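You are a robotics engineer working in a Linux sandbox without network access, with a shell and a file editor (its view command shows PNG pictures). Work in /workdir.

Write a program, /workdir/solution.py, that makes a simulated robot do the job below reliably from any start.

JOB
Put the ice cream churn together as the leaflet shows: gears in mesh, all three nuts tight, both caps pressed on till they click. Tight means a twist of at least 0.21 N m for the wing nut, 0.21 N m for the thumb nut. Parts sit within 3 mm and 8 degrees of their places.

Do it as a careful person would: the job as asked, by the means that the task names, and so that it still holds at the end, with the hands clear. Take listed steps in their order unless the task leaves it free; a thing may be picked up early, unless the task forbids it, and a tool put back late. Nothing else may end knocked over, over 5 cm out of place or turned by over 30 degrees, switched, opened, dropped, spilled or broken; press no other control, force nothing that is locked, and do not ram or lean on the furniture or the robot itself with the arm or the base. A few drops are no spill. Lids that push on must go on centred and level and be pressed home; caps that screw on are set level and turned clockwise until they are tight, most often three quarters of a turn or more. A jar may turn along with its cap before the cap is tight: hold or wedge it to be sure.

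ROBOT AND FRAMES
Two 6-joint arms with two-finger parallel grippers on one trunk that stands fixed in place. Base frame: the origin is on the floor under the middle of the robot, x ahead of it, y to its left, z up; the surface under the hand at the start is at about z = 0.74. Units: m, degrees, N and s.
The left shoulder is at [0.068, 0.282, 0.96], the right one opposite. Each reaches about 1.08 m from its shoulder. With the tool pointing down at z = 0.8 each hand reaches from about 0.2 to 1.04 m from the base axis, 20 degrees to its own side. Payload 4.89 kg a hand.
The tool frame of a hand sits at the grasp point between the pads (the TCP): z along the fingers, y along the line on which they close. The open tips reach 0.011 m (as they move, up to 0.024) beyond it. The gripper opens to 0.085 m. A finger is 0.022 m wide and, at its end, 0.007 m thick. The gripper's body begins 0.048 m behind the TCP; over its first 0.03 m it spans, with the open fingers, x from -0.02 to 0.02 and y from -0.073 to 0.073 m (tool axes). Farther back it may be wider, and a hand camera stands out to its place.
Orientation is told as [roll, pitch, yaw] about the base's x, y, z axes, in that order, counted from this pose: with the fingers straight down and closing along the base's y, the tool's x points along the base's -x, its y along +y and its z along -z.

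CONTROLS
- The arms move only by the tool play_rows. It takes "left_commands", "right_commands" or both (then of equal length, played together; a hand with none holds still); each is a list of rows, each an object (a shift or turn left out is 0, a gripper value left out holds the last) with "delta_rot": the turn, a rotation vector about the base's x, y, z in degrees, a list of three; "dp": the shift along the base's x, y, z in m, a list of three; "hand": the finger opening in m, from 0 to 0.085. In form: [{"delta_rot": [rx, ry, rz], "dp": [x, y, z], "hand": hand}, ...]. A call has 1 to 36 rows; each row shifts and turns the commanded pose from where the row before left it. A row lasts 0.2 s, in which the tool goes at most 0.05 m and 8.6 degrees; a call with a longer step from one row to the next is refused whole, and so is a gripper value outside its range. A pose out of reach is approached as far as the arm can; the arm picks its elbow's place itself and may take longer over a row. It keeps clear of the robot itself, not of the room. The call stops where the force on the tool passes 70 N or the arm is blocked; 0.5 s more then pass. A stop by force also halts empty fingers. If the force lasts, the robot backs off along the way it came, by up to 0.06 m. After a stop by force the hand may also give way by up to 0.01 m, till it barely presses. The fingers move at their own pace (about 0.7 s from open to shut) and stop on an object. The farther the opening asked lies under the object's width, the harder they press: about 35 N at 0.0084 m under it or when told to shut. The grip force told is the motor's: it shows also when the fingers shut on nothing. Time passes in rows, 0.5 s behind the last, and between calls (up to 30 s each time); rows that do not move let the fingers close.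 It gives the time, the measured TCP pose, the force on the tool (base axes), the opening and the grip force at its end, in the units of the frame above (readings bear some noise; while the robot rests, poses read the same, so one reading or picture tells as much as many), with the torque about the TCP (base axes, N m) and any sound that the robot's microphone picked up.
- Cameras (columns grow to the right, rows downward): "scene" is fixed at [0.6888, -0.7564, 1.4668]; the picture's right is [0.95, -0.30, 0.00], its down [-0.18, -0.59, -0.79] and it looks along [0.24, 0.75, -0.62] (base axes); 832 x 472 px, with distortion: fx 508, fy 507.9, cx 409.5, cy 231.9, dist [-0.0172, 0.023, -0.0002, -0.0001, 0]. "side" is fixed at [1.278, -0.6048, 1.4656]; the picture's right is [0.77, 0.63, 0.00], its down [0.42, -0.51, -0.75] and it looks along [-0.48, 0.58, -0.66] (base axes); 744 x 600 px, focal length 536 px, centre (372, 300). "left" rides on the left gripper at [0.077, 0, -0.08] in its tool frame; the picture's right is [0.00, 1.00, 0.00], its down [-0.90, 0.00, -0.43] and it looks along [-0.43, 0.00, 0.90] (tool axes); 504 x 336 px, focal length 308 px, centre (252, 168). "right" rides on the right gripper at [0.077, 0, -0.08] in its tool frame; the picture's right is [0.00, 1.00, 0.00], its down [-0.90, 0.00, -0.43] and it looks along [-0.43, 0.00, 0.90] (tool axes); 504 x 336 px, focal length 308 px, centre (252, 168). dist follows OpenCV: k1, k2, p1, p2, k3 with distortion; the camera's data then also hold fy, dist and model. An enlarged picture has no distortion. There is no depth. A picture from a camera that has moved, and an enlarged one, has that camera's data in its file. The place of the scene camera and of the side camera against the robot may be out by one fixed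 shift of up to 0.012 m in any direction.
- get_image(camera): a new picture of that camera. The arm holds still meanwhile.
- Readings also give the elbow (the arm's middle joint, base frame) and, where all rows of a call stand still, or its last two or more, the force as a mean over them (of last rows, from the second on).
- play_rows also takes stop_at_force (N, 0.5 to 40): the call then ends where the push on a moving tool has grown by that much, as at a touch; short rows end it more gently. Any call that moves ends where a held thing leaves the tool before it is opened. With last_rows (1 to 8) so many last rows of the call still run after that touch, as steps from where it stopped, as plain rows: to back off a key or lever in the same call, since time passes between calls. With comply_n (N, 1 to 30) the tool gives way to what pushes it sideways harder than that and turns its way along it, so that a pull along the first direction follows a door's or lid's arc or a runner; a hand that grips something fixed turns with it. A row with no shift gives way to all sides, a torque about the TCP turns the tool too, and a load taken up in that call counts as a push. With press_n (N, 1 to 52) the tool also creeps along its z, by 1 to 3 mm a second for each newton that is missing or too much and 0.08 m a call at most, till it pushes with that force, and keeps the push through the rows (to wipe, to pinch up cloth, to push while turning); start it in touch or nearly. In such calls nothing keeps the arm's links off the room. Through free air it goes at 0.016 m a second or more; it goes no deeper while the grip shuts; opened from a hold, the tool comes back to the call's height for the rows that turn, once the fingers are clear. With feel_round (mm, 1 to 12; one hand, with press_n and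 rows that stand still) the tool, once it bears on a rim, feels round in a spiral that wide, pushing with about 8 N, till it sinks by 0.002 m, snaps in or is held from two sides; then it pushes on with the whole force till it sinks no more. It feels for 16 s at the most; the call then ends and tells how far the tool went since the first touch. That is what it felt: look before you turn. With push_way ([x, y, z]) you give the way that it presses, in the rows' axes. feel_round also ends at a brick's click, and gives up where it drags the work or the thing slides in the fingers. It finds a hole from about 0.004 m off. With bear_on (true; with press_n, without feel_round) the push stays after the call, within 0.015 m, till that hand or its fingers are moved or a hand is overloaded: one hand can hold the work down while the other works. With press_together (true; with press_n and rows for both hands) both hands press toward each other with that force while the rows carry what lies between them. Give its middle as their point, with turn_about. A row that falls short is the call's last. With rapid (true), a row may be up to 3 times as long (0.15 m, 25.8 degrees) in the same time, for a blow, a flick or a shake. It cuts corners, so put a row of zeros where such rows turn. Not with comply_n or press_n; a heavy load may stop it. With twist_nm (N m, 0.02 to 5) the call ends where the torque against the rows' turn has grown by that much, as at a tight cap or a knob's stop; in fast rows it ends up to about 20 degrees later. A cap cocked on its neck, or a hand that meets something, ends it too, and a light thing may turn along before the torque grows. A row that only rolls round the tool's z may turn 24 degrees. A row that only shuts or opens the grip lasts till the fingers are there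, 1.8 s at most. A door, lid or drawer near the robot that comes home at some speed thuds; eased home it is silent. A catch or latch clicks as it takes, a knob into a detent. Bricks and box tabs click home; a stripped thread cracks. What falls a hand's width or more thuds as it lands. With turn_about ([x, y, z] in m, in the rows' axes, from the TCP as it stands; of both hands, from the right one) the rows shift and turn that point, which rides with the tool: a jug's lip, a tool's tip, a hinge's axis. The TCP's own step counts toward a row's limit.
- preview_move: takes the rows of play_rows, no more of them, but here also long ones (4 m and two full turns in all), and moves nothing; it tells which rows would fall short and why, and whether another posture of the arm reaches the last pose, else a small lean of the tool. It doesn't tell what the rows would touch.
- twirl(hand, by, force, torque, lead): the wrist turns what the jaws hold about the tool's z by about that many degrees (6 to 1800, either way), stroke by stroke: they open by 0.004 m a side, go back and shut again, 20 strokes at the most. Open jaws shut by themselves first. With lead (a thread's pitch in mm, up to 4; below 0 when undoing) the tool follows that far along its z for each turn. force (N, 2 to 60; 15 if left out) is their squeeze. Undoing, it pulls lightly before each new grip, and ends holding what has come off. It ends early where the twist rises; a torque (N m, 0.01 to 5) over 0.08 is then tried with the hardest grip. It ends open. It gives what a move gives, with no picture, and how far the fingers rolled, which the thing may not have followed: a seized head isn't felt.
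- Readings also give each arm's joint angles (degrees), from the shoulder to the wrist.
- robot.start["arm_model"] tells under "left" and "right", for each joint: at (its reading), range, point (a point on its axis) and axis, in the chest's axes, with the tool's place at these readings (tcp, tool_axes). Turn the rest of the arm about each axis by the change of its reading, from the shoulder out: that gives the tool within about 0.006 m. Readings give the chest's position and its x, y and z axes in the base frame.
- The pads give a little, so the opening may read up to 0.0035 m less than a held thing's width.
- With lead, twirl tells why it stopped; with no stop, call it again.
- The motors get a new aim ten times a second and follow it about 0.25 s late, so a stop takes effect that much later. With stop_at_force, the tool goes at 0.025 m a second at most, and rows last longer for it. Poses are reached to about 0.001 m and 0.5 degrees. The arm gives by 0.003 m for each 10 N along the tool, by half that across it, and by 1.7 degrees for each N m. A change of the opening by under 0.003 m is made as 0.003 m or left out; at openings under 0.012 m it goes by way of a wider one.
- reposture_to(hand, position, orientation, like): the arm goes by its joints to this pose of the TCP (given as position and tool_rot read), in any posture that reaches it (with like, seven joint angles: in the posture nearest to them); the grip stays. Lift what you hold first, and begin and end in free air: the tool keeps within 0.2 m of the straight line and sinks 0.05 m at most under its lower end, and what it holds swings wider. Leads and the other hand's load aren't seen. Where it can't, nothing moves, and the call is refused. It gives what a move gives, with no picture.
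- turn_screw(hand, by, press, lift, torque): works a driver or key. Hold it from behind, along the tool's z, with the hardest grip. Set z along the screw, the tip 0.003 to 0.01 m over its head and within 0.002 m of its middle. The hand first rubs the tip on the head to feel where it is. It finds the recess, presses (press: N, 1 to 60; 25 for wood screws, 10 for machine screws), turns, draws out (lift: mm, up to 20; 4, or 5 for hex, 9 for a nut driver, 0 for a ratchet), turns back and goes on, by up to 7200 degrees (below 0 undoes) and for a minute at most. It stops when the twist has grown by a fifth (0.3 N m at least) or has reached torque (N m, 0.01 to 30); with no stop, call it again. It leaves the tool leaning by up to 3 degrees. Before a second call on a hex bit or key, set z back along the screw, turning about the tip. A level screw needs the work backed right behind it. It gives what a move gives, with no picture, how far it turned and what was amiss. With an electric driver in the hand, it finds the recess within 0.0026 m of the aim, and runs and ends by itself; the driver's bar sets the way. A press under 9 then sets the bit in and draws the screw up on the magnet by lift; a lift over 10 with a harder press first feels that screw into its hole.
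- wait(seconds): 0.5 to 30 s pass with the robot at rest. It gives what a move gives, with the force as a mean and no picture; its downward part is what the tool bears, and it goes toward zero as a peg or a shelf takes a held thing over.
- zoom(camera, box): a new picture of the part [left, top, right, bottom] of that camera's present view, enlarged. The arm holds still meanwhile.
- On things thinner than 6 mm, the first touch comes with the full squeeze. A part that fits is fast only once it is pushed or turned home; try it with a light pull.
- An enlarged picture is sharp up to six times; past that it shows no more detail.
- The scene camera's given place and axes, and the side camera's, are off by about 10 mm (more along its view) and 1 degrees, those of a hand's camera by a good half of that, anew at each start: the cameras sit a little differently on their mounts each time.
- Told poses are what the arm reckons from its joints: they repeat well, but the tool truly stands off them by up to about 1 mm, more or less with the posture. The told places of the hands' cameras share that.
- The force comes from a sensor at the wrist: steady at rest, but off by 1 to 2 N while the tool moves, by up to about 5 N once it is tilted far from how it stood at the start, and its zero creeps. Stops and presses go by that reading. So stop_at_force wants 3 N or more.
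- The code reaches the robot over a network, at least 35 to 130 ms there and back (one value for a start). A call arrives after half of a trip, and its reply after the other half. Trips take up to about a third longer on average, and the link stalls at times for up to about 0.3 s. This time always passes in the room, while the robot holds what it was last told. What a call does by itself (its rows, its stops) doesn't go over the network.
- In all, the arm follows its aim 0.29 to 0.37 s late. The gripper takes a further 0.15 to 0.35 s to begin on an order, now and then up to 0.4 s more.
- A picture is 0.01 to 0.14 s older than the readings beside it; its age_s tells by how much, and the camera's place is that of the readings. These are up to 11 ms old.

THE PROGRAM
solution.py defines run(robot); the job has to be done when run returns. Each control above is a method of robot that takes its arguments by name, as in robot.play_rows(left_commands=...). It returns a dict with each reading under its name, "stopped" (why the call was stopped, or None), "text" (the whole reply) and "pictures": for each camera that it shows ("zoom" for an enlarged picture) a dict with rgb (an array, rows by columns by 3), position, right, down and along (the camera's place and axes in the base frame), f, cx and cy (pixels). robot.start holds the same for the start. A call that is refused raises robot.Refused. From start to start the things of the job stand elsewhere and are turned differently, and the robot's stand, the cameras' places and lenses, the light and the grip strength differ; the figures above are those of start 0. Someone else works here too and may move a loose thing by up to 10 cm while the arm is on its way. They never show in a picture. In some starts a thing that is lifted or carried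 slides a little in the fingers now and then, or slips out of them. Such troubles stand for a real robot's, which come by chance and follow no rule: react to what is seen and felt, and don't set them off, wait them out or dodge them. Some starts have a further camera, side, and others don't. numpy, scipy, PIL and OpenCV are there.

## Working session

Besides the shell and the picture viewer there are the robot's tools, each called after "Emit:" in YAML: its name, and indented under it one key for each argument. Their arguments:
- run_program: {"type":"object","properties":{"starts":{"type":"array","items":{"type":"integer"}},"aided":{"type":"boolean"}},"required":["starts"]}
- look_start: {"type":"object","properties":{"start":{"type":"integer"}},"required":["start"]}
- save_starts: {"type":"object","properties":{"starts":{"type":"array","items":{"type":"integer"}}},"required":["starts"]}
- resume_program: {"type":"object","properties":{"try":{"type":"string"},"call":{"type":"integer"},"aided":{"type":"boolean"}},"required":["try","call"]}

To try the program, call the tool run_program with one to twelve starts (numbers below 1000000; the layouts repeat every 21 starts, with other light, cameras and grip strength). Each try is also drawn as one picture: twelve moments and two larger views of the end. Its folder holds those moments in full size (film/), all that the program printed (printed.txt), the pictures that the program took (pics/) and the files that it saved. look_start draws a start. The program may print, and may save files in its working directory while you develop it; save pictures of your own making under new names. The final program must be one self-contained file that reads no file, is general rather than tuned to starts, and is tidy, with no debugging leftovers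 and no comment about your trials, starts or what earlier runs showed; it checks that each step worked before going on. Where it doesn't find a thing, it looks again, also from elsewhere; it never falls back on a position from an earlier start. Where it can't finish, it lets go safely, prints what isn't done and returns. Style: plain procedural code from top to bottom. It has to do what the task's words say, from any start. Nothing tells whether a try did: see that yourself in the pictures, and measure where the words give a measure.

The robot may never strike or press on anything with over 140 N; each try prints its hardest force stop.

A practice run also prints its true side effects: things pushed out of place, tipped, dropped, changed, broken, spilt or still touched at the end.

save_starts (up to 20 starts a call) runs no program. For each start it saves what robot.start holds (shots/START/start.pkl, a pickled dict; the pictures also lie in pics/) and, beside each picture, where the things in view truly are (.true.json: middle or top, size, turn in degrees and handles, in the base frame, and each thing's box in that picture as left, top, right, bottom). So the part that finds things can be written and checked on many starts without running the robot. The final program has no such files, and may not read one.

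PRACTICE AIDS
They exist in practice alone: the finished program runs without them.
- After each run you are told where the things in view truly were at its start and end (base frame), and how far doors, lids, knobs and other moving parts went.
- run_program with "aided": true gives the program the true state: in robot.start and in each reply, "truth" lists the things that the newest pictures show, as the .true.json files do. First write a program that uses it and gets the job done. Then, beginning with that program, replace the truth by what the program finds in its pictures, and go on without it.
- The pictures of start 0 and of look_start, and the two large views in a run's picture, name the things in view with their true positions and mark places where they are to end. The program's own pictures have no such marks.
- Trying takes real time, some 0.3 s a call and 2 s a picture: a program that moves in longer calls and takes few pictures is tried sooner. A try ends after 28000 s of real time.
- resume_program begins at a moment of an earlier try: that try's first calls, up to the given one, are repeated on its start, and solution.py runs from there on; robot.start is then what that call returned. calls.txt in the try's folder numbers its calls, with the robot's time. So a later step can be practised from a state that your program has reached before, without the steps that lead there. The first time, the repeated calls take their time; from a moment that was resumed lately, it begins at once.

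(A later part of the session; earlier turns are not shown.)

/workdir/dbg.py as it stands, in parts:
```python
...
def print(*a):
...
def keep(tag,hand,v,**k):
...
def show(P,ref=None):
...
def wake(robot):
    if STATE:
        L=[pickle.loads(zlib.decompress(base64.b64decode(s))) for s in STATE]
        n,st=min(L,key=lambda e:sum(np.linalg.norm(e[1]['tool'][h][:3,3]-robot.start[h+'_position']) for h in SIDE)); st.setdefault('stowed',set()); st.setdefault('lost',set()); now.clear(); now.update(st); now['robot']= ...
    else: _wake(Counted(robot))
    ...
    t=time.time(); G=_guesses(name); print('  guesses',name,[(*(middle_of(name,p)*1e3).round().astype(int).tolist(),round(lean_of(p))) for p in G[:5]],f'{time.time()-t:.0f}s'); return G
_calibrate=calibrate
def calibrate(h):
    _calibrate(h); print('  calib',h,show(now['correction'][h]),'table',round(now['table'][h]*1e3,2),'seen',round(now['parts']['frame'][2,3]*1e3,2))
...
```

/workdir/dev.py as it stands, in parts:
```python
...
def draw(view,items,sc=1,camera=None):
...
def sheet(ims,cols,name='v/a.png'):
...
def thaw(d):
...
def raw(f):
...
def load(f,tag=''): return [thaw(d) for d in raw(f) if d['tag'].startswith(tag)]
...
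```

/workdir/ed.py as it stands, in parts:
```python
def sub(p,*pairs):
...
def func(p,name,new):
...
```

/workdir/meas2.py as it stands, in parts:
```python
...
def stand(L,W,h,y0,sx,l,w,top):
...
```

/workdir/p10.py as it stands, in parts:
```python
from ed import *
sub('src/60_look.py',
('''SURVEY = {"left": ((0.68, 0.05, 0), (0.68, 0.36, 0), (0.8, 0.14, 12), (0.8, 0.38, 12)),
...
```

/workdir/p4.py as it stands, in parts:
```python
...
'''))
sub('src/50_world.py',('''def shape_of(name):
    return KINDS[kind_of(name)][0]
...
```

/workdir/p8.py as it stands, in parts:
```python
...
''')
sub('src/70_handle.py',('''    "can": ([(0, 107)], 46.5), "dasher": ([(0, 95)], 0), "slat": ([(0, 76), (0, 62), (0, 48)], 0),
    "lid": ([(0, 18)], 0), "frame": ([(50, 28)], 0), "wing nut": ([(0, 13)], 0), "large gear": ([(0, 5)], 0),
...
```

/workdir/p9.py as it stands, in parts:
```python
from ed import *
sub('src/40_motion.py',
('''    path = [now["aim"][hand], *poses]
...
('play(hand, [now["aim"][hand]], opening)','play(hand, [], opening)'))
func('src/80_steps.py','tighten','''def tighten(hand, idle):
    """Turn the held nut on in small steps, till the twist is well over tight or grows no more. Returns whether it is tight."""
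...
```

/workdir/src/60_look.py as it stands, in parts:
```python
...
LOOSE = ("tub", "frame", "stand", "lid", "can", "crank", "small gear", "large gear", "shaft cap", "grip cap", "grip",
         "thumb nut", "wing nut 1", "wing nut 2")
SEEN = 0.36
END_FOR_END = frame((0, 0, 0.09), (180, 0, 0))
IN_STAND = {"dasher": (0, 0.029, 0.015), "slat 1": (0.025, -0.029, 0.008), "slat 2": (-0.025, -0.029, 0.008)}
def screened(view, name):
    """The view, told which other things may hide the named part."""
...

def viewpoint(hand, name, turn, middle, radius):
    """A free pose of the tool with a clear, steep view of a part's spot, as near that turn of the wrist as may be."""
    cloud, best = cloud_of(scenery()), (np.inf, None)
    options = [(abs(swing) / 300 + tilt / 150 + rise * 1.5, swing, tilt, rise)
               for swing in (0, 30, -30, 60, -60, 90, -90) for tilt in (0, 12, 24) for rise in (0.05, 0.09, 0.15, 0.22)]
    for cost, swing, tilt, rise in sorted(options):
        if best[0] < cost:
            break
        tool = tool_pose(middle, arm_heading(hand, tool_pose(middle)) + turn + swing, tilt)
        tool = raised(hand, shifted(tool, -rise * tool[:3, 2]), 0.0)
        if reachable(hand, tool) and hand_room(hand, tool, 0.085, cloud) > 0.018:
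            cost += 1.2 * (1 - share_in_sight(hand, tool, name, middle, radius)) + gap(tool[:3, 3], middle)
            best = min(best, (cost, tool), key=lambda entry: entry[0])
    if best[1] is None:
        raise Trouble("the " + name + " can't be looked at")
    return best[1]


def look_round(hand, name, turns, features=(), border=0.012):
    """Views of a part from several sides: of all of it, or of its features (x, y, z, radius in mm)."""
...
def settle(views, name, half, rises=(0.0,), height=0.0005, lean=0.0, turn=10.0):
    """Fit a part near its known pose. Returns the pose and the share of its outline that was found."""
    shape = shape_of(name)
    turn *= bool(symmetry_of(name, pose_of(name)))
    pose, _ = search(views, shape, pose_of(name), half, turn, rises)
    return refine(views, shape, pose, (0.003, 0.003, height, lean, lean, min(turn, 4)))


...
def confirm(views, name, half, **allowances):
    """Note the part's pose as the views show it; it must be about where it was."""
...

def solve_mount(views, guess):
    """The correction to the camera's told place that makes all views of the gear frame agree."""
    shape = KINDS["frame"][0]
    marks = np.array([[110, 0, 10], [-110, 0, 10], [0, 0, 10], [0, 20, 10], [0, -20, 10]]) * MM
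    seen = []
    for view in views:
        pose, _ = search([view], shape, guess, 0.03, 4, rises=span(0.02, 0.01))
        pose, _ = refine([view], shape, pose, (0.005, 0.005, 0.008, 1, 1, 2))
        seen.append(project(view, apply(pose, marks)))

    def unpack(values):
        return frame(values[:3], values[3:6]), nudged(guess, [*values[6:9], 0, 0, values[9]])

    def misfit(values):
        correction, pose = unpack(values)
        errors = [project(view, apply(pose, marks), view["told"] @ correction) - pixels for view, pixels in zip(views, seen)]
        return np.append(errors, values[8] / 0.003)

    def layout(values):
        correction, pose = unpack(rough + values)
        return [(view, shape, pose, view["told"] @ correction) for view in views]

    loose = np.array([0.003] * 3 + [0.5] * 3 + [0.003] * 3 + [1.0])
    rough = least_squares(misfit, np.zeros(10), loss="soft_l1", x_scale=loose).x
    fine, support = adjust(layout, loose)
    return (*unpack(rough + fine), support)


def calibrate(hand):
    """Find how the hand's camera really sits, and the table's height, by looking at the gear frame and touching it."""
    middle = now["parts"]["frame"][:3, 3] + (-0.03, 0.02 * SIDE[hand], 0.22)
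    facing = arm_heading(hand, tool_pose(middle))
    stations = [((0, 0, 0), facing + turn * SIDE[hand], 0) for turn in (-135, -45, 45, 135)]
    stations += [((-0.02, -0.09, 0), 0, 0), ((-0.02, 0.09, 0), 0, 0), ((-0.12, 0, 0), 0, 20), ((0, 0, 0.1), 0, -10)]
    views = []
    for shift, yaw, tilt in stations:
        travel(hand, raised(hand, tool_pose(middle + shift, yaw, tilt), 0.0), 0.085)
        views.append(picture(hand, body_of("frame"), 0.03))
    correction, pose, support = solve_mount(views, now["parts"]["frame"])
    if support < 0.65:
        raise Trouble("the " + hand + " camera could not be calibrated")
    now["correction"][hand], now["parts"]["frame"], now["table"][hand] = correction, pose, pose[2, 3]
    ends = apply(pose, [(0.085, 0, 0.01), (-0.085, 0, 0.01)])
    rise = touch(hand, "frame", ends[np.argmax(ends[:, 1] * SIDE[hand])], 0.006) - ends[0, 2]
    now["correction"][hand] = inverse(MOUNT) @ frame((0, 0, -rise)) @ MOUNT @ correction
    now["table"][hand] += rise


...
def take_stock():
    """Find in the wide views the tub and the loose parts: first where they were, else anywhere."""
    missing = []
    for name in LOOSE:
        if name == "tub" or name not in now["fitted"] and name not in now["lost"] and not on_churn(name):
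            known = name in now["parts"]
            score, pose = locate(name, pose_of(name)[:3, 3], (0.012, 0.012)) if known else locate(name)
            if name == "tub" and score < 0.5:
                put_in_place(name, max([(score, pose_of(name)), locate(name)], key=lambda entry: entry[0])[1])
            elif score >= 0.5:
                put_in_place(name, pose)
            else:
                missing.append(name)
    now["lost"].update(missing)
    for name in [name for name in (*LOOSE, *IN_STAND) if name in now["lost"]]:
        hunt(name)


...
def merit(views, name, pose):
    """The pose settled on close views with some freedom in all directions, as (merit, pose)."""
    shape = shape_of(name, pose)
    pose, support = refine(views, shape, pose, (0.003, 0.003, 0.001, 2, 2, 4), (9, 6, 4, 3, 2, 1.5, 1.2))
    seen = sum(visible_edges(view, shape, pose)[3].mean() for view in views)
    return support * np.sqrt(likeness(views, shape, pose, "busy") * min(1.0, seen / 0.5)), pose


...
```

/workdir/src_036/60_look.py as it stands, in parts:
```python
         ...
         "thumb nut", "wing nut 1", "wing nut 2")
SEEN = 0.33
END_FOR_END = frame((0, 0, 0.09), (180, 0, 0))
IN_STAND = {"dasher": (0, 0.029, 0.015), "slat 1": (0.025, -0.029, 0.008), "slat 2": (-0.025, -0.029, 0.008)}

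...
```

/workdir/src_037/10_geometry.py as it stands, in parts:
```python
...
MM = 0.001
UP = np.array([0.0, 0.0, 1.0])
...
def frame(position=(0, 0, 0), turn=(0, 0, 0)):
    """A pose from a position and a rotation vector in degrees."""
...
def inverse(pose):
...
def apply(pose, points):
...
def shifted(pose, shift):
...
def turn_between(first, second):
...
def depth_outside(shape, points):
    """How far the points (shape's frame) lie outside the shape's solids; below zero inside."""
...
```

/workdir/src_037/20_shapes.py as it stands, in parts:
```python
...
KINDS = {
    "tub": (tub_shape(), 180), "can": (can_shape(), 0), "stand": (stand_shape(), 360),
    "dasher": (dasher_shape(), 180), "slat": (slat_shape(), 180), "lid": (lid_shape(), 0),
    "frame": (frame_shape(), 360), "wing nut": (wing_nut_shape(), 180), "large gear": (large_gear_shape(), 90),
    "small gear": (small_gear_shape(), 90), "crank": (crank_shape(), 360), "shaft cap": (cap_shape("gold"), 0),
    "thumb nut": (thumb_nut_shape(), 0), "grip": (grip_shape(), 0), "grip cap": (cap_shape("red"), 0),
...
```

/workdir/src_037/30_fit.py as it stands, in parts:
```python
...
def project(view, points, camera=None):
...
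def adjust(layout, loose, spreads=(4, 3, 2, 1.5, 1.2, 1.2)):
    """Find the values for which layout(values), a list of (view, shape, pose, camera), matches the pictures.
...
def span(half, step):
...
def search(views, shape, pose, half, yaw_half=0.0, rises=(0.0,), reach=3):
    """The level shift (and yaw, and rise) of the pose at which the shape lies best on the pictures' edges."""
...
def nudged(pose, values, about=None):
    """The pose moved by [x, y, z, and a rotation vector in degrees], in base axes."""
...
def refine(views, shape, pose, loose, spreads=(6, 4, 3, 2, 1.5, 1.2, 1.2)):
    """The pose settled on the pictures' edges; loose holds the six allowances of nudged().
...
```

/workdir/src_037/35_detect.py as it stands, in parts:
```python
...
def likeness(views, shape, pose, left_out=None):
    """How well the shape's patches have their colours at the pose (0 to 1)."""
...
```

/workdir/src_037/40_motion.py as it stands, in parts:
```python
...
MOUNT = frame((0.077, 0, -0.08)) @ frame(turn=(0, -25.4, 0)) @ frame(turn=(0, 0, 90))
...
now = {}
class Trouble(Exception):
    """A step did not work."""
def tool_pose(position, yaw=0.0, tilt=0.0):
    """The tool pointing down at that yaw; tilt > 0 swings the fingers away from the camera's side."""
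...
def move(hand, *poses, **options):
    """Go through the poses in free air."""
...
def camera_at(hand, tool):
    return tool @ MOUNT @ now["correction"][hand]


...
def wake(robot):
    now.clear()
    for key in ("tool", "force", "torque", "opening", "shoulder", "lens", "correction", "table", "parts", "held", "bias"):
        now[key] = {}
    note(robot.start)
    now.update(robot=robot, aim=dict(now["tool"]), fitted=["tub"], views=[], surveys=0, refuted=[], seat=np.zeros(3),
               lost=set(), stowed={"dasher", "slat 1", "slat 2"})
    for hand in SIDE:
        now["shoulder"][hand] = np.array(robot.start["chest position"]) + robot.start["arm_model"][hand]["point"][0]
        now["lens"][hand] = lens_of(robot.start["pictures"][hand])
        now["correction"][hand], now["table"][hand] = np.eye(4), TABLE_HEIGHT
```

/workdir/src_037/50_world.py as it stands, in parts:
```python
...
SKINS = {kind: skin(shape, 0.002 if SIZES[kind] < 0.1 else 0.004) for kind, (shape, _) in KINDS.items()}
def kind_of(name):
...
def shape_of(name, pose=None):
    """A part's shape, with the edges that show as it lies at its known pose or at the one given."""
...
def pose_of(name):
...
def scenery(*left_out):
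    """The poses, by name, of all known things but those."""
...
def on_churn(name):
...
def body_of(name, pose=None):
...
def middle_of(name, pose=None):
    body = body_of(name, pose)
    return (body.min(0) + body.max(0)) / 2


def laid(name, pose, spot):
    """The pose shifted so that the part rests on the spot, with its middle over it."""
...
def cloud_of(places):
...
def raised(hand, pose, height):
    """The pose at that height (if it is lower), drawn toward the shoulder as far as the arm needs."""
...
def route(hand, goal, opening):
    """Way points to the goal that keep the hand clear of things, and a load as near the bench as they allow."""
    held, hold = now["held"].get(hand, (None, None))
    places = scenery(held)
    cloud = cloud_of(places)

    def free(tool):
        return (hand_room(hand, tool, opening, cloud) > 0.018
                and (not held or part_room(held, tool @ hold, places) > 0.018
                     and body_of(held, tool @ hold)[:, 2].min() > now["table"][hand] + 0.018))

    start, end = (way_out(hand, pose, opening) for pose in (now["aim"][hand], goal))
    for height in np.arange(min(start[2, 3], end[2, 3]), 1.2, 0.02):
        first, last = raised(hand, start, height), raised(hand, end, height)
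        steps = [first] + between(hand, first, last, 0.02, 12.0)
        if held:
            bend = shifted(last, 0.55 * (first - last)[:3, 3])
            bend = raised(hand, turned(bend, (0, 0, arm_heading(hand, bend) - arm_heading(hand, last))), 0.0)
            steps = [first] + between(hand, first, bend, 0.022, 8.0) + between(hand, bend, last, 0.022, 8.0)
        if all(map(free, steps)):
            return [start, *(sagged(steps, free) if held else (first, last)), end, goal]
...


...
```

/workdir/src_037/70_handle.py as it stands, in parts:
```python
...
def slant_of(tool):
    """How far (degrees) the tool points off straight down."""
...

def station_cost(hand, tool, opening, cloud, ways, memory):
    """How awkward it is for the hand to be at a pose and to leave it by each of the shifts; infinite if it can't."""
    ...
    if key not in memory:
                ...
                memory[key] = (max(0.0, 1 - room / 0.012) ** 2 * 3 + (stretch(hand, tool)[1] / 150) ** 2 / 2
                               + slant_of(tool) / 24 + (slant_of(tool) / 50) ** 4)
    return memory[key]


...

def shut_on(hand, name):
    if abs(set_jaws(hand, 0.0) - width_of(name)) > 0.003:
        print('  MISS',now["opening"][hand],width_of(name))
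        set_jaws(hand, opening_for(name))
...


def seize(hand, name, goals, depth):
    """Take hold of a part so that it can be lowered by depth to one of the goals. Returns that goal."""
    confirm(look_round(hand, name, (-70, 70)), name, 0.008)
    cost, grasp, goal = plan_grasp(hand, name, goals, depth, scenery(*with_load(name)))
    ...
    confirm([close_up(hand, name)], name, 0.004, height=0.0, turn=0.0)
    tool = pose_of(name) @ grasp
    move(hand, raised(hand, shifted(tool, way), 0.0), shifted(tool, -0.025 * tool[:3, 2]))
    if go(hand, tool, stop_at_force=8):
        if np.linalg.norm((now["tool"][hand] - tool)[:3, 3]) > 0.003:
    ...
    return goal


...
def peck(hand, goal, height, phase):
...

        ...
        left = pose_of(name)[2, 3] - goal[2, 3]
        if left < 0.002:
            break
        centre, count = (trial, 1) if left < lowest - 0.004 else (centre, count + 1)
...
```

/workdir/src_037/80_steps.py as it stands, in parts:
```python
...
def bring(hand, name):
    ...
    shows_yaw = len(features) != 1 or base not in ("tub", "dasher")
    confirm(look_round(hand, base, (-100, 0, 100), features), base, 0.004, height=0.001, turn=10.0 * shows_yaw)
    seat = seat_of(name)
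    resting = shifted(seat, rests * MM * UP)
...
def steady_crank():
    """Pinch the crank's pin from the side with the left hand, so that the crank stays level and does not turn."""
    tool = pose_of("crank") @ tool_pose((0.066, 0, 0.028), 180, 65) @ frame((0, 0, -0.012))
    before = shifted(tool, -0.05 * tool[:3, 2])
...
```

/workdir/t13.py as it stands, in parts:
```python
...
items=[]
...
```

View /workdir/v/a.png

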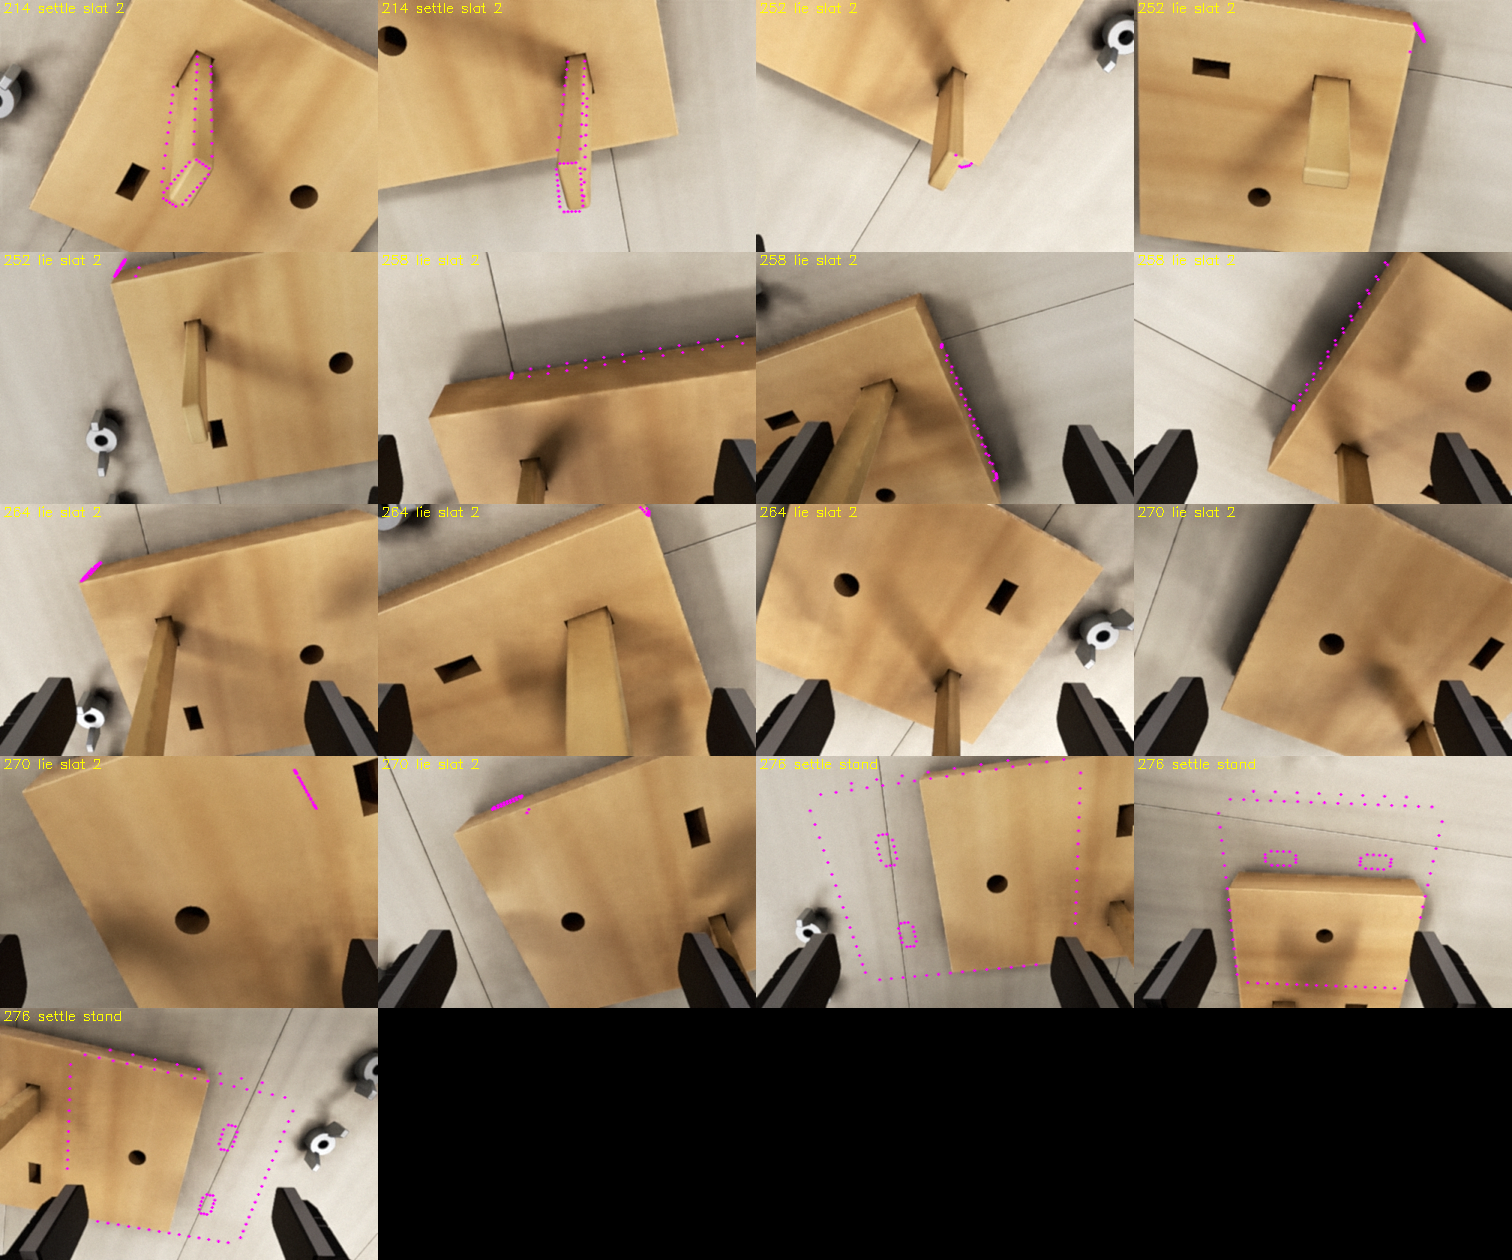

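```bash
cd /workdir; cat > t24.py <<'E'
from dev import *
import itertools
for run in sys.argv[1:]:
    run='runs/'+run; R=[d for d in raw(run+'/views.pkl') if d['tag'].startswith('settle')]; out={'left':[],'right':[]}
    for (call,name),G in itertools.groupby(R,key=lambda d:(d['call'],d['name'])):
        G=list(G)
        if len(G)<3 or 'slat' in name or 'stand' in name: continue
        V=[thaw(d) for d in G]; now['parts']=dict(V[0]['parts']); now['held']={}; P=V[0]['pose']; now['parts'][name]=P
        V=[screened(v,name) for v in V]; sh=shape_of(name); best=(0,None)
        def lay(y): return [(v,sh,nudged(P,[*y[:3],0,0,y[3]]),v['camera']@frame((y[4]+y[6+2*i],y[5]+y[7+2*i],0))) for i,v in enumerate(V)]
        y,s=adjust(lay,[.002,.002,.0005,.5,.002,.002]+[.00015]*2*len(V),(24,16,12,8,6,4,3,2,1.5,1.2))
        d=np.linalg.norm(V[0]['camera'][:3,3]-body_of(name)[body_of(name)[:,2].argmax()])
        out[V[0]['hand']].append(f'{name[:5]}({y[4]*1e3:.1f},{y[5]*1e3:.1f}|{s:.2f})')
    for h in out: print(run[5:],h,' '.join(out[h]),flush=True)
E
python3 t24.py 037_start14 037_start18 037_start1 > a.txt & python3 t24.py 037_start12 037_start3 037_start17; wait; cat a.txt; grep calib runs/037*/log.txt
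```

```text
037_start12 left tub(-0.3,-0.3|0.89) can(-0.3,-0.3|0.95) can(-0.3,-0.4|0.95) dashe(-0.2,0.0|0.91) dashe(-0.2,0.1|0.91) dashe(-0.3,0.0|0.90) dashe(-0.2,-0.2|0.82) lid(-0.3,-0.4|0.92) tub(-0.4,-0.7|0.71) wing (-0.3,0.1|0.82) tub(-0.3,-0.3|0.68) wing (-0.3,0.1|0.79)
037_start12 right tub(-0.5,0.5|0.66) frame(-0.4,0.4|0.78) dashe(-0.6,0.5|0.68) large(-0.6,0.6|0.79) frame(-0.6,0.5|0.79) small(-0.5,0.1|0.78) dashe(-0.6,0.3|0.62) shaft(-0.5,0.6|0.76) small(-0.6,0.4|0.74) crank(-0.4,0.3|0.79) small(-0.4,0.1|0.63) thumb(-0.4,-0.1|0.66) crank(-0.7,0.0|0.73) grip(-0.5,0.3|0.72) crank(-0.5,0.2|0.66) grip (-0.5,0.7|0.71)
037_start3 left tub(0.2,-0.1|0.81) can(0.2,-0.1|0.92) can(0.2,-0.1|0.93) dashe(0.2,-0.1|0.86) dashe(0.3,-0.1|0.86) dashe(0.2,0.0|0.87) dashe(0.3,0.0|0.78) lid(0.2,0.0|0.87) tub(0.3,0.1|0.64) wing (0.2,0.3|0.78) tub(0.2,0.0|0.67) wing (0.2,0.2|0.69)
037_start3 right tub(0.1,-0.2|0.74) frame(-0.0,-0.4|0.84) dashe(0.1,-0.0|0.79) large(0.1,0.4|0.88) frame(0.1,-0.1|0.86) small(0.1,0.1|0.77) dashe(0.1,-0.2|0.86) shaft(-0.1,0.3|0.90) small(0.1,-0.2|0.73) crank(0.0,0.0|0.81) small(0.0,-0.1|0.69) thumb(-0.1,-0.0|0.66) crank(0.0,0.1|0.88) grip(-0.0,-0.0|0.77) crank(-0.1,0.2|0.88) grip (0.0,0.3|0.80)
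037_start17 left tub(0.1,-0.1|0.92) can(0.1,-0.1|0.95) can(0.1,0.0|0.94) dashe(0.1,-0.1|0.92) dashe(0.1,-0.2|0.92) dashe(0.1,-0.1|0.93) dashe(0.1,-0.2|0.87) lid(0.2,-0.2|0.92) tub(0.1,-0.1|0.69) wing (0.1,0.2|0.80) tub(0.0,-0.1|0.70) wing (0.1,0.1|0.80)
037_start17 right tub(0.2,0.2|0.73) frame(-0.0,-0.3|0.86) dashe(0.2,-0.0|0.81) large(0.1,0.5|0.91) frame(0.2,0.1|0.89) small(0.1,0.1|0.82) dashe(0.2,0.0|0.85) dashe(0.2,0.0|0.88) shaft(0.1,0.4|0.89) small(0.3,0.0|0.76) crank(0.1,0.1|0.87) small(0.1,-0.1|0.74) thumb(0.1,-0.1|0.62) crank(0.1,0.2|0.91) grip(0.1,0.1|0.81) crank(0.1,0.1|0.84) grip (0.1,0.5|0.82)
037_start14 left tub(-0.5,0.3|0.83) can(-0.6,0.4|0.93) can(-0.7,0.4|0.92) dashe(-0.6,-0.0|0.84) dashe(-0.5,-0.1|0.82) dashe(-0.7,-0.1|0.81) dashe(-0.8,0.2|0.75) lid(-0.7,0.4|0.87) tub(-0.9,1.0|0.67) wing (-0.8,0.4|0.74) tub(-0.8,0.7|0.65) tub(-0.9,1.1|0.66) tub(-0.9,0.8|0.65) tub(-0.9,1.1|0.66) tub(-0.8,0.9|0.66) wing (-0.7,0.4|0.70)
037_start14 right tub(-0.2,-0.0|0.74) frame(-0.3,-0.4|0.80) dashe(-0.2,-0.5|0.75) dashe(-0.3,0.1|0.76) large(-0.2,0.2|0.90) frame(-0.1,-0.0|0.83) small(-0.2,0.1|0.79) dashe(-0.2,0.0|0.86) shaft(-0.3,0.4|0.90) small(-0.2,-0.2|0.79) crank(-0.2,0.1|0.88) small(-0.2,-0.0|0.76) thumb(-0.1,-0.1|0.64) crank(-0.2,0.0|0.87) grip(-0.2,0.0|0.75) crank(-0.2,0.2|0.81) grip (-0.2,0.4|0.82)
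037_start18 left tub(-0.5,0.3|0.83) can(-0.9,0.1|0.95) can(-0.8,0.1|0.96) dashe(-0.8,-0.1|0.84) dashe(-0.7,0.0|0.85) dashe(-0.9,0.0|0.86) dashe(-1.0,-0.1|0.81) lid(-0.7,0.2|0.89) tub(-0.9,0.3|0.73) wing (-0.8,0.3|0.81) tub(-0.9,0.1|0.67) wing (-1.0,0.1|0.72)
037_start18 right tub(-0.5,0.2|0.73) frame(-0.7,0.0|0.85) dashe(-0.7,0.0|0.83) large(-0.5,0.4|0.92) frame(-0.6,0.0|0.89) small(-0.6,0.1|0.84) dashe(-0.7,-0.1|0.91) shaft(-0.5,0.6|0.92) small(-0.6,0.0|0.77) crank(-0.5,0.2|0.89) small(-0.3,-0.1|0.78) small(-0.4,-0.1|0.72) small(-0.3,-0.1|0.77) small(-0.6,-0.1|0.77) small(-0.5,0.0|0.73) small(-0.7,-0.0|0.80) small(-0.6,-0.0|0.78) small(-0.6,-0.0|0.74)
037_start1 left tub(-0.5,0.0|0.73) can(-0.8,0.3|0.82) can(-0.8,0.2|0.81) dashe(-0.8,-0.1|0.75) dashe(-0.6,0.1|0.69) dashe(-0.7,0.0|0.67) dashe(-0.7,-0.1|0.71)
037_start1 right 
runs/037_start1/log.txt:  calib left [ 4.5 -2.6 -7.3] yaw -0.7 lean [ 0.5 -0.7] table 739.65 seen 739.57
runs/037_start1/log.txt:  calib right [-5.6  0.3  9.1] yaw 0.1 lean [-0.1 -0. ] table 740.45 seen 739.24
runs/037_start12/log.txt:  calib left [-5.8 -1.4 -5.2] yaw 0.1 lean [ 0.1 -0.1] table 740.05 seen 739.11
runs/037_start12/log.txt:  calib right [  4.1  -0.4 -12.9] yaw 0.3 lean [ 0.  -0.3] table 739.95 seen 740.15
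runs/037_start14/log.txt:  calib left [-3.8 -1.5 -4.9] yaw 0.3 lean [-0.3 -0.2] table 739.85 seen 741.04
runs/037_start14/log.txt:  calib right [-3.1  3.2 -3.7] yaw 0.5 lean [0.2 0.3] table 740.45 seen 739.67
runs/037_start17/log.txt:  calib left [ 0.7  2.8 -1.5] yaw 0.2 lean [ 0.  -0.6] table 739.75 seen 740.07
runs/037_start17/log.txt:  calib right [ 0.   0.8 -7.7] yaw 0.3 lean [-0.2 -0.1] table 740.05 seen 739.88
runs/037_start18/log.txt:  calib left [1.5 0.5 2.2] yaw -0.2 lean [-0.1 -0.3] table 739.65 seen 739.89
runs/037_start18/log.txt:  calib right [ 1.   1.  -5.1] yaw -0.4 lean [-0.6  0. ] table 740.15 seen 739.49
runs/037_start19/log.txt:  calib left [-7.1 -1.9 10. ] yaw -0.4 lean [-0.3  0.1] table 739.85 seen 738.16
runs/037_start19/log.txt:  calib left [-7.9 -0.9  9.9] yaw -0.5 lean [-0.1  0.2] table 740.05 seen 737.68
runs/037_start19/log.txt:  calib right [ 0.4 -0.1 -2.4] yaw -0.1 lean [-0.7  0.2] table 740.05 seen 739.64
runs/037_start3/log.txt:  calib left [ 1.6 -4.2 -1.5] yaw 0.2 lean [-0.1 -0. ] table 739.55 seen 738.83
runs/037_start3/log.txt:  calib right [1.  2.2 0.8] yaw -0.2 lean [0.4 0.1] table 740.55 seen 740.5
```

```bash
cd /workdir; grep -h "settle. slat" runs/037_start17/log.txt runs/037_start3/log.txt runs/037_start19/log.txt | cut -c1-130; python3 - <<'E'
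from dev import *
D=load('runs/037_start17/views.pkl','settle slat')
ims=[]
for d in D[:3]+D[6:9]:
    d['screens']=[(shape_of(n,p),p) for n,p in d['parts'].items() if n!=d['name']]
    c=project(d,apply(d['pose'],(0,0,.08))); x,y=(c*3).astype(int)
    for it in ([],[(shape_of(d['name'],d['pose']),d['pose'])]):
        im=draw(d,it,3); im=cv2.copyMakeBorder(im,300,300,300,300,cv2.BORDER_CONSTANT); ims.append(im[y+300-230:y+300+170,x+300-180:x+300+180])
sheet(ims,4)
E
```

```text
  #175 settle2 slat 1 0.69 [876.2 385.1 747.6] yaw -97.6 lean [0. 0.] moved [-1.2  0.1 -0.3] 1.2
  #177 settle1 slat 1 0.84 [876.3 384.9 747.6] yaw -97.6 lean [0. 0.] moved [ 0.1 -0.1  0. ] 0.0
  #196 settle3 slat 1 0.77 [719.2 -23.9 769.3] yaw 90.3 lean [0.3 0. ] moved [-0.8  0.   0.2] 0.5
  #206 settle2 slat 2 0.76 [883.9 434.3 747.9] yaw -97.8 lean [0. 0.] moved [-1.1 -0.   0. ] 1.0
  #208 settle1 slat 2 0.93 [884.1 434.3 747.9] yaw -97.8 lean [0. 0.] moved [ 0.2 -0.   0. ] 0.0
  #231 settle3 slat 2 0.79 [721.   39.9 769.2] yaw 88.3 lean [ 0. -0.] moved [-0.2  0.2  0.3] -0.4
  #181 settle2 slat 1 0.62 [941.7 344.5 747.6] yaw -94.9 lean [0. 0.] moved [ 0.2  0.7 -0.5] 0.4
  #183 settle1 slat 1 0.92 [941.8 343.9 747.6] yaw -94.9 lean [0. 0.] moved [ 0.2 -0.6  0. ] 0.0
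  #204 settle3 slat 1 0.88 [726.6 -13.8 769.1] yaw 95.5 lean [-0.4 -0.2] moved [ 0.4 -0.2  0. ] -0.2
  #214 settle2 slat 2 0.56 [946.1 394.  747.8] yaw -94.9 lean [0. 0.] moved [ 0.1  0.4 -0.2] 0.3
  #216 settle1 slat 2 0.81 [946.2 393.7 747.8] yaw -94.9 lean [0. 0.] moved [ 0.2 -0.4  0. ] 0.0
  #236 settle3 slat 2 0.75 [721.2  49.9 769.5] yaw 95.4 lean [ 0.2 -0.3] moved [ 0.9 -0.2  0.5] -0.2
  #252 settle2 slat 1 0.66 [916.3 355.  748.4] yaw -68.4 lean [0. 0.] moved [-0.9  0.4  0.3] -0.2
  #254 settle1 slat 1 0.85 [916.8 355.  748.4] yaw -68.4 lean [0. 0.] moved [ 0.6 -0.1  0. ] 0.0
  #271 settle3 slat 1 0.73 [720.4 -24.9 769.7] yaw -91.4 lean [-0.1  0.2] moved [-0.4 -0.5 -0.2] 0.1
  #281 settle2 slat 2 0.56 [897.9 400.9 748.4] yaw -68.8 lean [0. 0.] moved [-0.7 -0.2  0.3] -0.6
  #283 settle1 slat 2 0.84 [898.6 401.  748.4] yaw -68.8 lean [0. 0.] moved [0.7 0.1 0. ] 0.0
  #304 settle3 slat 2 0.87 [723.   39.9 770.1] yaw -92.4 lean [-0.1 -0.1] moved [0.3 0.2 0.2] -0.7
```

View /workdir/v/a.png

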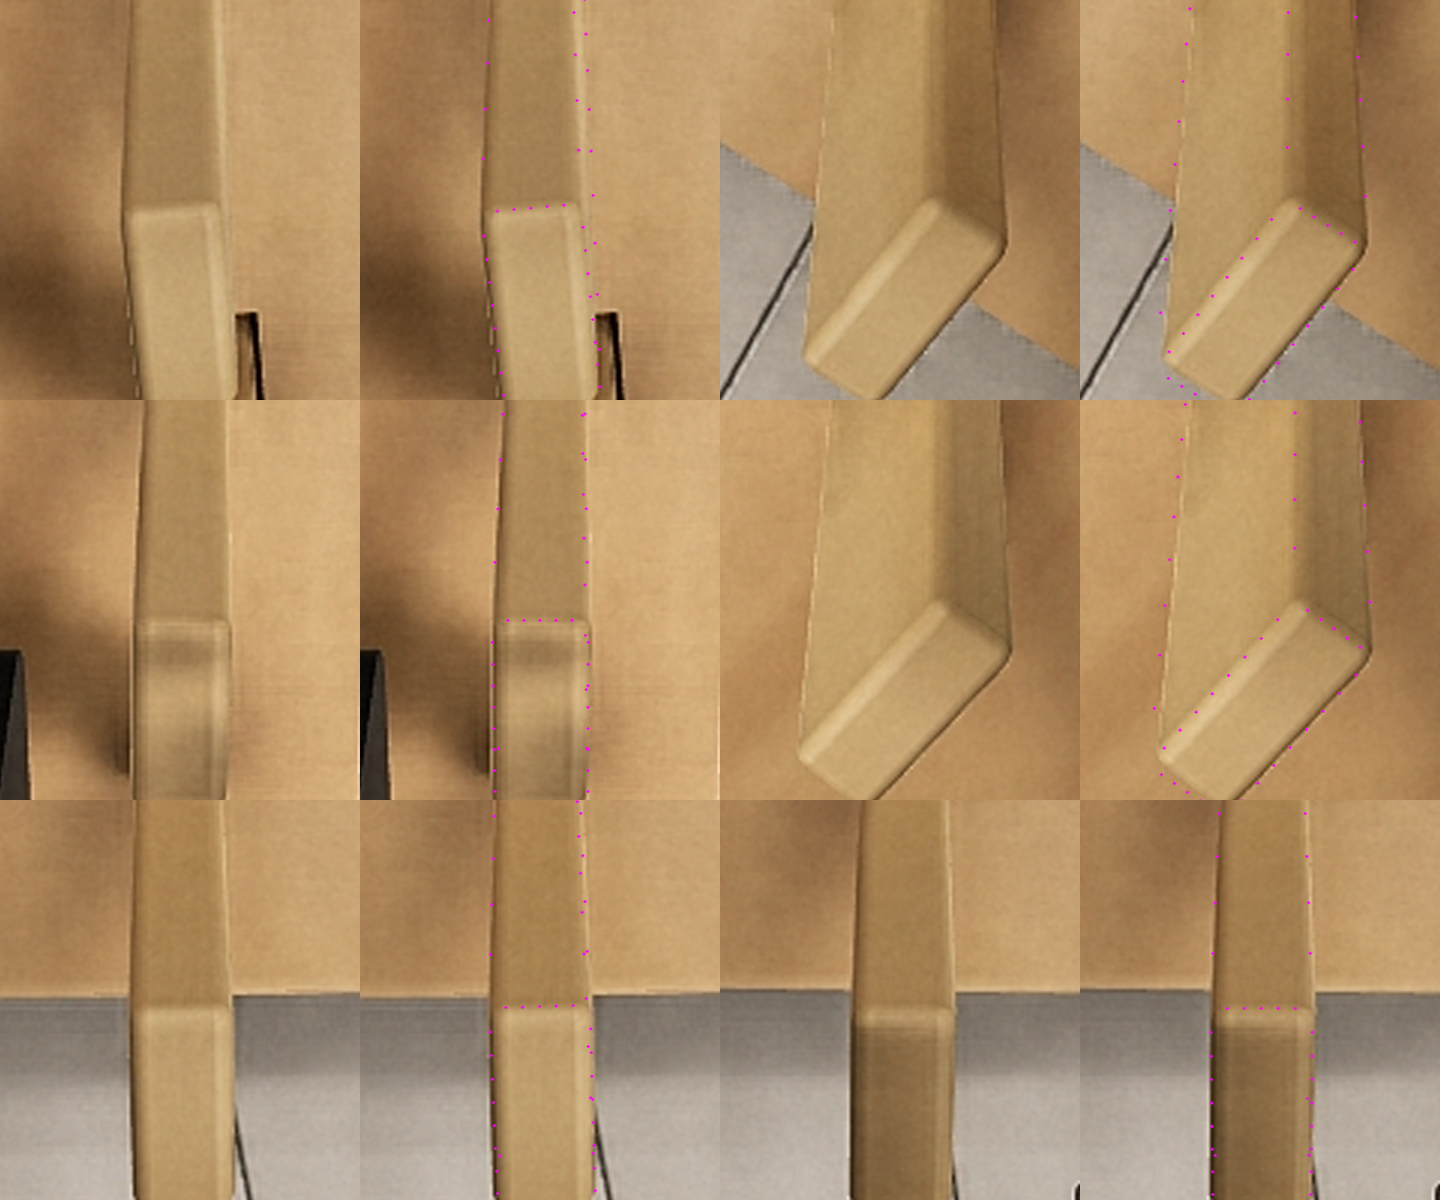

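```bash
cd /workdir; cat > p11.py <<'E'
from ed import *
L='src/60_look.py'
sub(L,('SEEN = 0.36','SEEN = 0.33'),
('''    pose, _ = search(views, shape, pose_of(name), half, turn, rises)
    return refine(views, shape, pose, (0.003, 0.003, height, lean, lean, min(turn, 4)))
''','''    starts = [search(views, shape, shifted(pose_of(name), rise * UP), half, turn)[0] for rise in rises]
    return max((refine(views, shape, start, (0.003, 0.003, height, lean, lean, min(turn, 4))) for start in starts),
               key=lambda entry: entry[1])
'''),
('''def viewpoint(hand, name, turn, middle, radius):
    """A free pose of the tool with a clear, steep view of a part's spot, as near that turn of the wrist as may be."""
    cloud, best = cloud_of(scenery()), (np.inf, None)
''','''def viewpoint(hand, name, turn, middle, radius):
    """A free pose of the tool with a clear, steep view of a part's spot, as near that turn of the wrist as may be."""
    cloud, best, floor = cloud_of(scenery()), (np.inf, None), safe_height(hand)
'''),
('tool = raised(hand, shifted(tool, -rise * tool[:3, 2]), 0.0)','tool = shifted(tool, -max(rise, (middle[2] - floor) / tool[2, 2]) * tool[:3, 2])\n        tool = raised(hand, tool, 0.0)'),
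('''def viewpoint(''','''def safe_height(hand):
    """A height at which the tool passes over every lost part, wherever on the bench that may stand."""
    tops = [SKINS[kind_of(name)][:, 2].max() + 0.015 * (name in IN_STAND) for name in now["lost"]]
    return now["table"][hand] + max(tops, default=0.0) + 0.035


def viewpoint('''),
('''    return support * np.sqrt(likeness(views, shape, pose, "busy") * min(1.0, seen / 0.5)), pose
''','''    body = body_of(name, pose)
    sunk = np.min([depth_outside(shape_of(other, place), apply(inverse(place), body))
                   for other, place in scenery(name, *now["lost"]).items()], 0) < -0.0015
    return support * np.sqrt(likeness(views, shape, pose, "busy") * min(1.0, seen / 0.8)) * (sunk.mean() < 0.3), pose
'''))
func(L,'solve_mount','''def rough_mount(views, guess):
    """A first correction to the camera's told place, and the gear frame's pose, from fits to the single views."""
    shape = KINDS["frame"][0]
    marks = np.array([[110, 0, 10], [-110, 0, 10], [0, 0, 10], [0, 20, 10], [0, -20, 10]]) * MM
    seen = []
    for view in views:
        pose, _ = search([view], shape, guess, 0.03, 4, rises=span(0.02, 0.01))
        pose, _ = refine([view], shape, pose, (0.005, 0.005, 0.008, 1, 1, 2))
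        seen.append(project(view, apply(pose, marks)))

    def misfit(values):
        correction, pose = remounted(np.eye(4), guess, values)
        errors = [project(view, apply(pose, marks), view["told"] @ correction) - pixels for view, pixels in zip(views, seen)]
        return np.append(errors, values[8] / 0.003)

    return remounted(np.eye(4), guess, least_squares(misfit, np.zeros(10), loss="soft_l1", x_scale=MOUNT_PLAY).x)


def fine_mount(hand, views, correction, pose):
    """Note the correction, and the gear frame's pose, with which all views agree."""
    def layout(values):
        trial, place = remounted(correction, pose, values)
        return [(view, KINDS["frame"][0], place, view["told"] @ trial) for view in views]

    values, support = adjust(layout, MOUNT_PLAY, (6, 4, 3, 2, 1.5, 1.2, 1.2))
    if support < 0.6:
        raise Trouble("the " + hand + " camera could not be calibrated")
    now["correction"][hand], now["parts"]["frame"] = remounted(correction, pose, values)
    now["table"][hand] = pose_of("frame")[2, 3]
''')
sub(L,('def rough_mount(','''def remounted(correction, pose, values):
    """A camera's correction changed by six values, and a standing part's pose by four more."""
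    return correction @ frame(values[:3], values[3:6]), nudged(pose, [*values[6:9], 0, 0, values[9]])


def rough_mount('''),
('SEEN = 0.33\n','SEEN = 0.33\nMOUNT_PLAY = np.array([0.003] * 3 + [0.5] * 3 + [0.003] * 3 + [1.0])\n'),
('''    correction, pose, support = solve_mount(views, now["parts"]["frame"])
    if support < 0.65:
        raise Trouble("the " + hand + " camera could not be calibrated")
    now["correction"][hand], now["parts"]["frame"], now["table"][hand] = correction, pose, pose[2, 3]
    ends = apply(pose, [(0.085, 0, 0.01), (-0.085, 0, 0.01)])
''','''    fine_mount(hand, views, *rough_mount(views, pose_of("frame")))
    near = look_round(hand, "frame", (-135, -45, 45, 135), [(35, 0, 42, 40)])
    confirm(near, "frame", 0.002)
    fine_mount(hand, views + near, now["correction"][hand], pose_of("frame"))
    ends = apply(pose_of("frame"), [(0.085, 0, 0.01), (-0.085, 0, 0.01)])
'''),
('@ MOUNT @ correction\n','@ MOUNT @ now["correction"][hand]\n'),
('''    missing = []
    for name in LOOSE:
        if name == "tub" or name not in now["fitted"] and name not in now["lost"] and not on_churn(name):
''','''    missing, done = [], now["fitted"] + ["stand"] * (set(IN_STAND) <= set(now["fitted"]))
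    for name in LOOSE:
        if name == "tub" or name not in done and name not in now["lost"] and not on_churn(name):
'''),
('for name in [name for name in (*LOOSE, *IN_STAND) if name in now["lost"]]:','for name in [name for name in (*LOOSE, *IN_STAND) if name in now["lost"] and name not in done]:'))
sub('src/50_world.py',('np.arange(min(start[2, 3], end[2, 3]), 1.2, 0.02)','np.arange((min if held else max)(start[2, 3], end[2, 3]), 1.22, 0.02)'))
H='src/70_handle.py'
sub(H,('confirm(look_round(hand, name, (-70, 70)), name, 0.008)','confirm(look_round(hand, name, (-70, 70)), name, 0.008, turn=45.0 if "gear" in name else 10.0)'),
('        if left < 0.002:\n','        if left < 0.002 + 0.0005 * min(count, 3):\n'),
('''                               + slant_of(tool) / 24 + (slant_of(tool) / 50) ** 4)
''','''                               + slant_of(tool) / 24 + (slant_of(tool) / 50) ** 4 + mistrust(tool))
'''),
('def station_cost(','''def mistrust(tool):
    """What speaks against a grasp because it is like those that have failed."""
    return sum(1.5 / (1 + (np.linalg.norm(turn_between(tool, other)) / 25) ** 2)
               for other in now["failed"] if np.linalg.norm((tool - other)[:3, 3]) < 0.03)


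def station_cost('''),
('''    tool = pose_of(name) @ grasp
    move(hand''','''    tool = pose_of(name) @ grasp
    now["failed"].append(tool)
    move(hand'''),
('''    shut_on(hand, name)
    return goal''','''    shut_on(hand, name)
    now["failed"].pop()
    return goal'''))
sub('src/40_motion.py',('refuted=[], seat=np.zeros(3),\n               lost=set(),','refuted=[], failed=[],\n               seat=np.zeros(3), lost=set(),'))
S='src/80_steps.py'
sub(S,('tool_pose((0.066, 0, 0.028), 180, 65)','tool_pose((0.066, 0, 0.028), 148, 65)'),
('base, 0.004, height=0.001, turn=10.0 * shows_yaw)','base, 0.004,\n            rises=span(0.0015, 0.0015), height=0.001, turn=10.0 * shows_yaw)'))
sub('dbg.py',("st.setdefault('lost',set());","st.setdefault('lost',set()); st.setdefault('failed',[]);"),
("_calibrate=calibrate\n","""_fine=fine_mount
def fine_mount(h,views,*a):
    for v in views[8:] or views: keep('calib',h,v)
    _fine(h,views,*a); print('  mount',h,len(views),show(now['correction'][h]),round(now['table'][h]*1e3,2))
_calibrate=calibrate
"""))
E
python3 p11.py; ./mk.sh e.py; sed -n 1,12p t13.py; cat t16.py
```

```text
# wide search of fallen parts on the last survey of a run
from dev import *
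from t10 import restore
run=sys.argv[1]; D=load(run+'/views.pkl'); restore(run); now['views']=V=[d for d in D if d['tag']=='survey'][:8]
known={n:now['parts'][n] for n in('tub','frame','lid','stand')}
others=[(shape_of(n),p) for n,p in known.items()]
for view in V: view.update(screens=others,camera=view['told']@now['correction'][view['hand']])
for view in V: view['known']=known_mask(view,others)
items=[]
for kind in sys.argv[2:] or [k for k in RESTS if k!='frame']:
    t=time.time(); side=1 if kind in('can','dasher','slat','wing nut') else -1; res=[]
    for turn in [(0,0,0)]*(kind not in('slat','dasher'))+RESTS[kind][0]:
from dev import *
from t10 import restore
for run in ('033_start16','034_start13','035_start15'):
    D=[d for d in load(f'runs/{run}/views.pkl') if d['tag'].startswith('lie '+sys.argv[1])]; restore('runs/'+run,'hunted')
    for i in range(0,len(D),3):
        V=D[i:i+3]; name=V[0]['name']; now['parts']=dict(V[0]['parts']); now['parts'][name]=V[0]['guess']; now['held']={}
        for v in V: screened(v,name)
        s,p=best_lie(V,name,V[0]['guess']); print(run,V[0]['call'],name,round(s,2),(middle_of(name,p)*1e3).round(),round(lean_of(p)))
```

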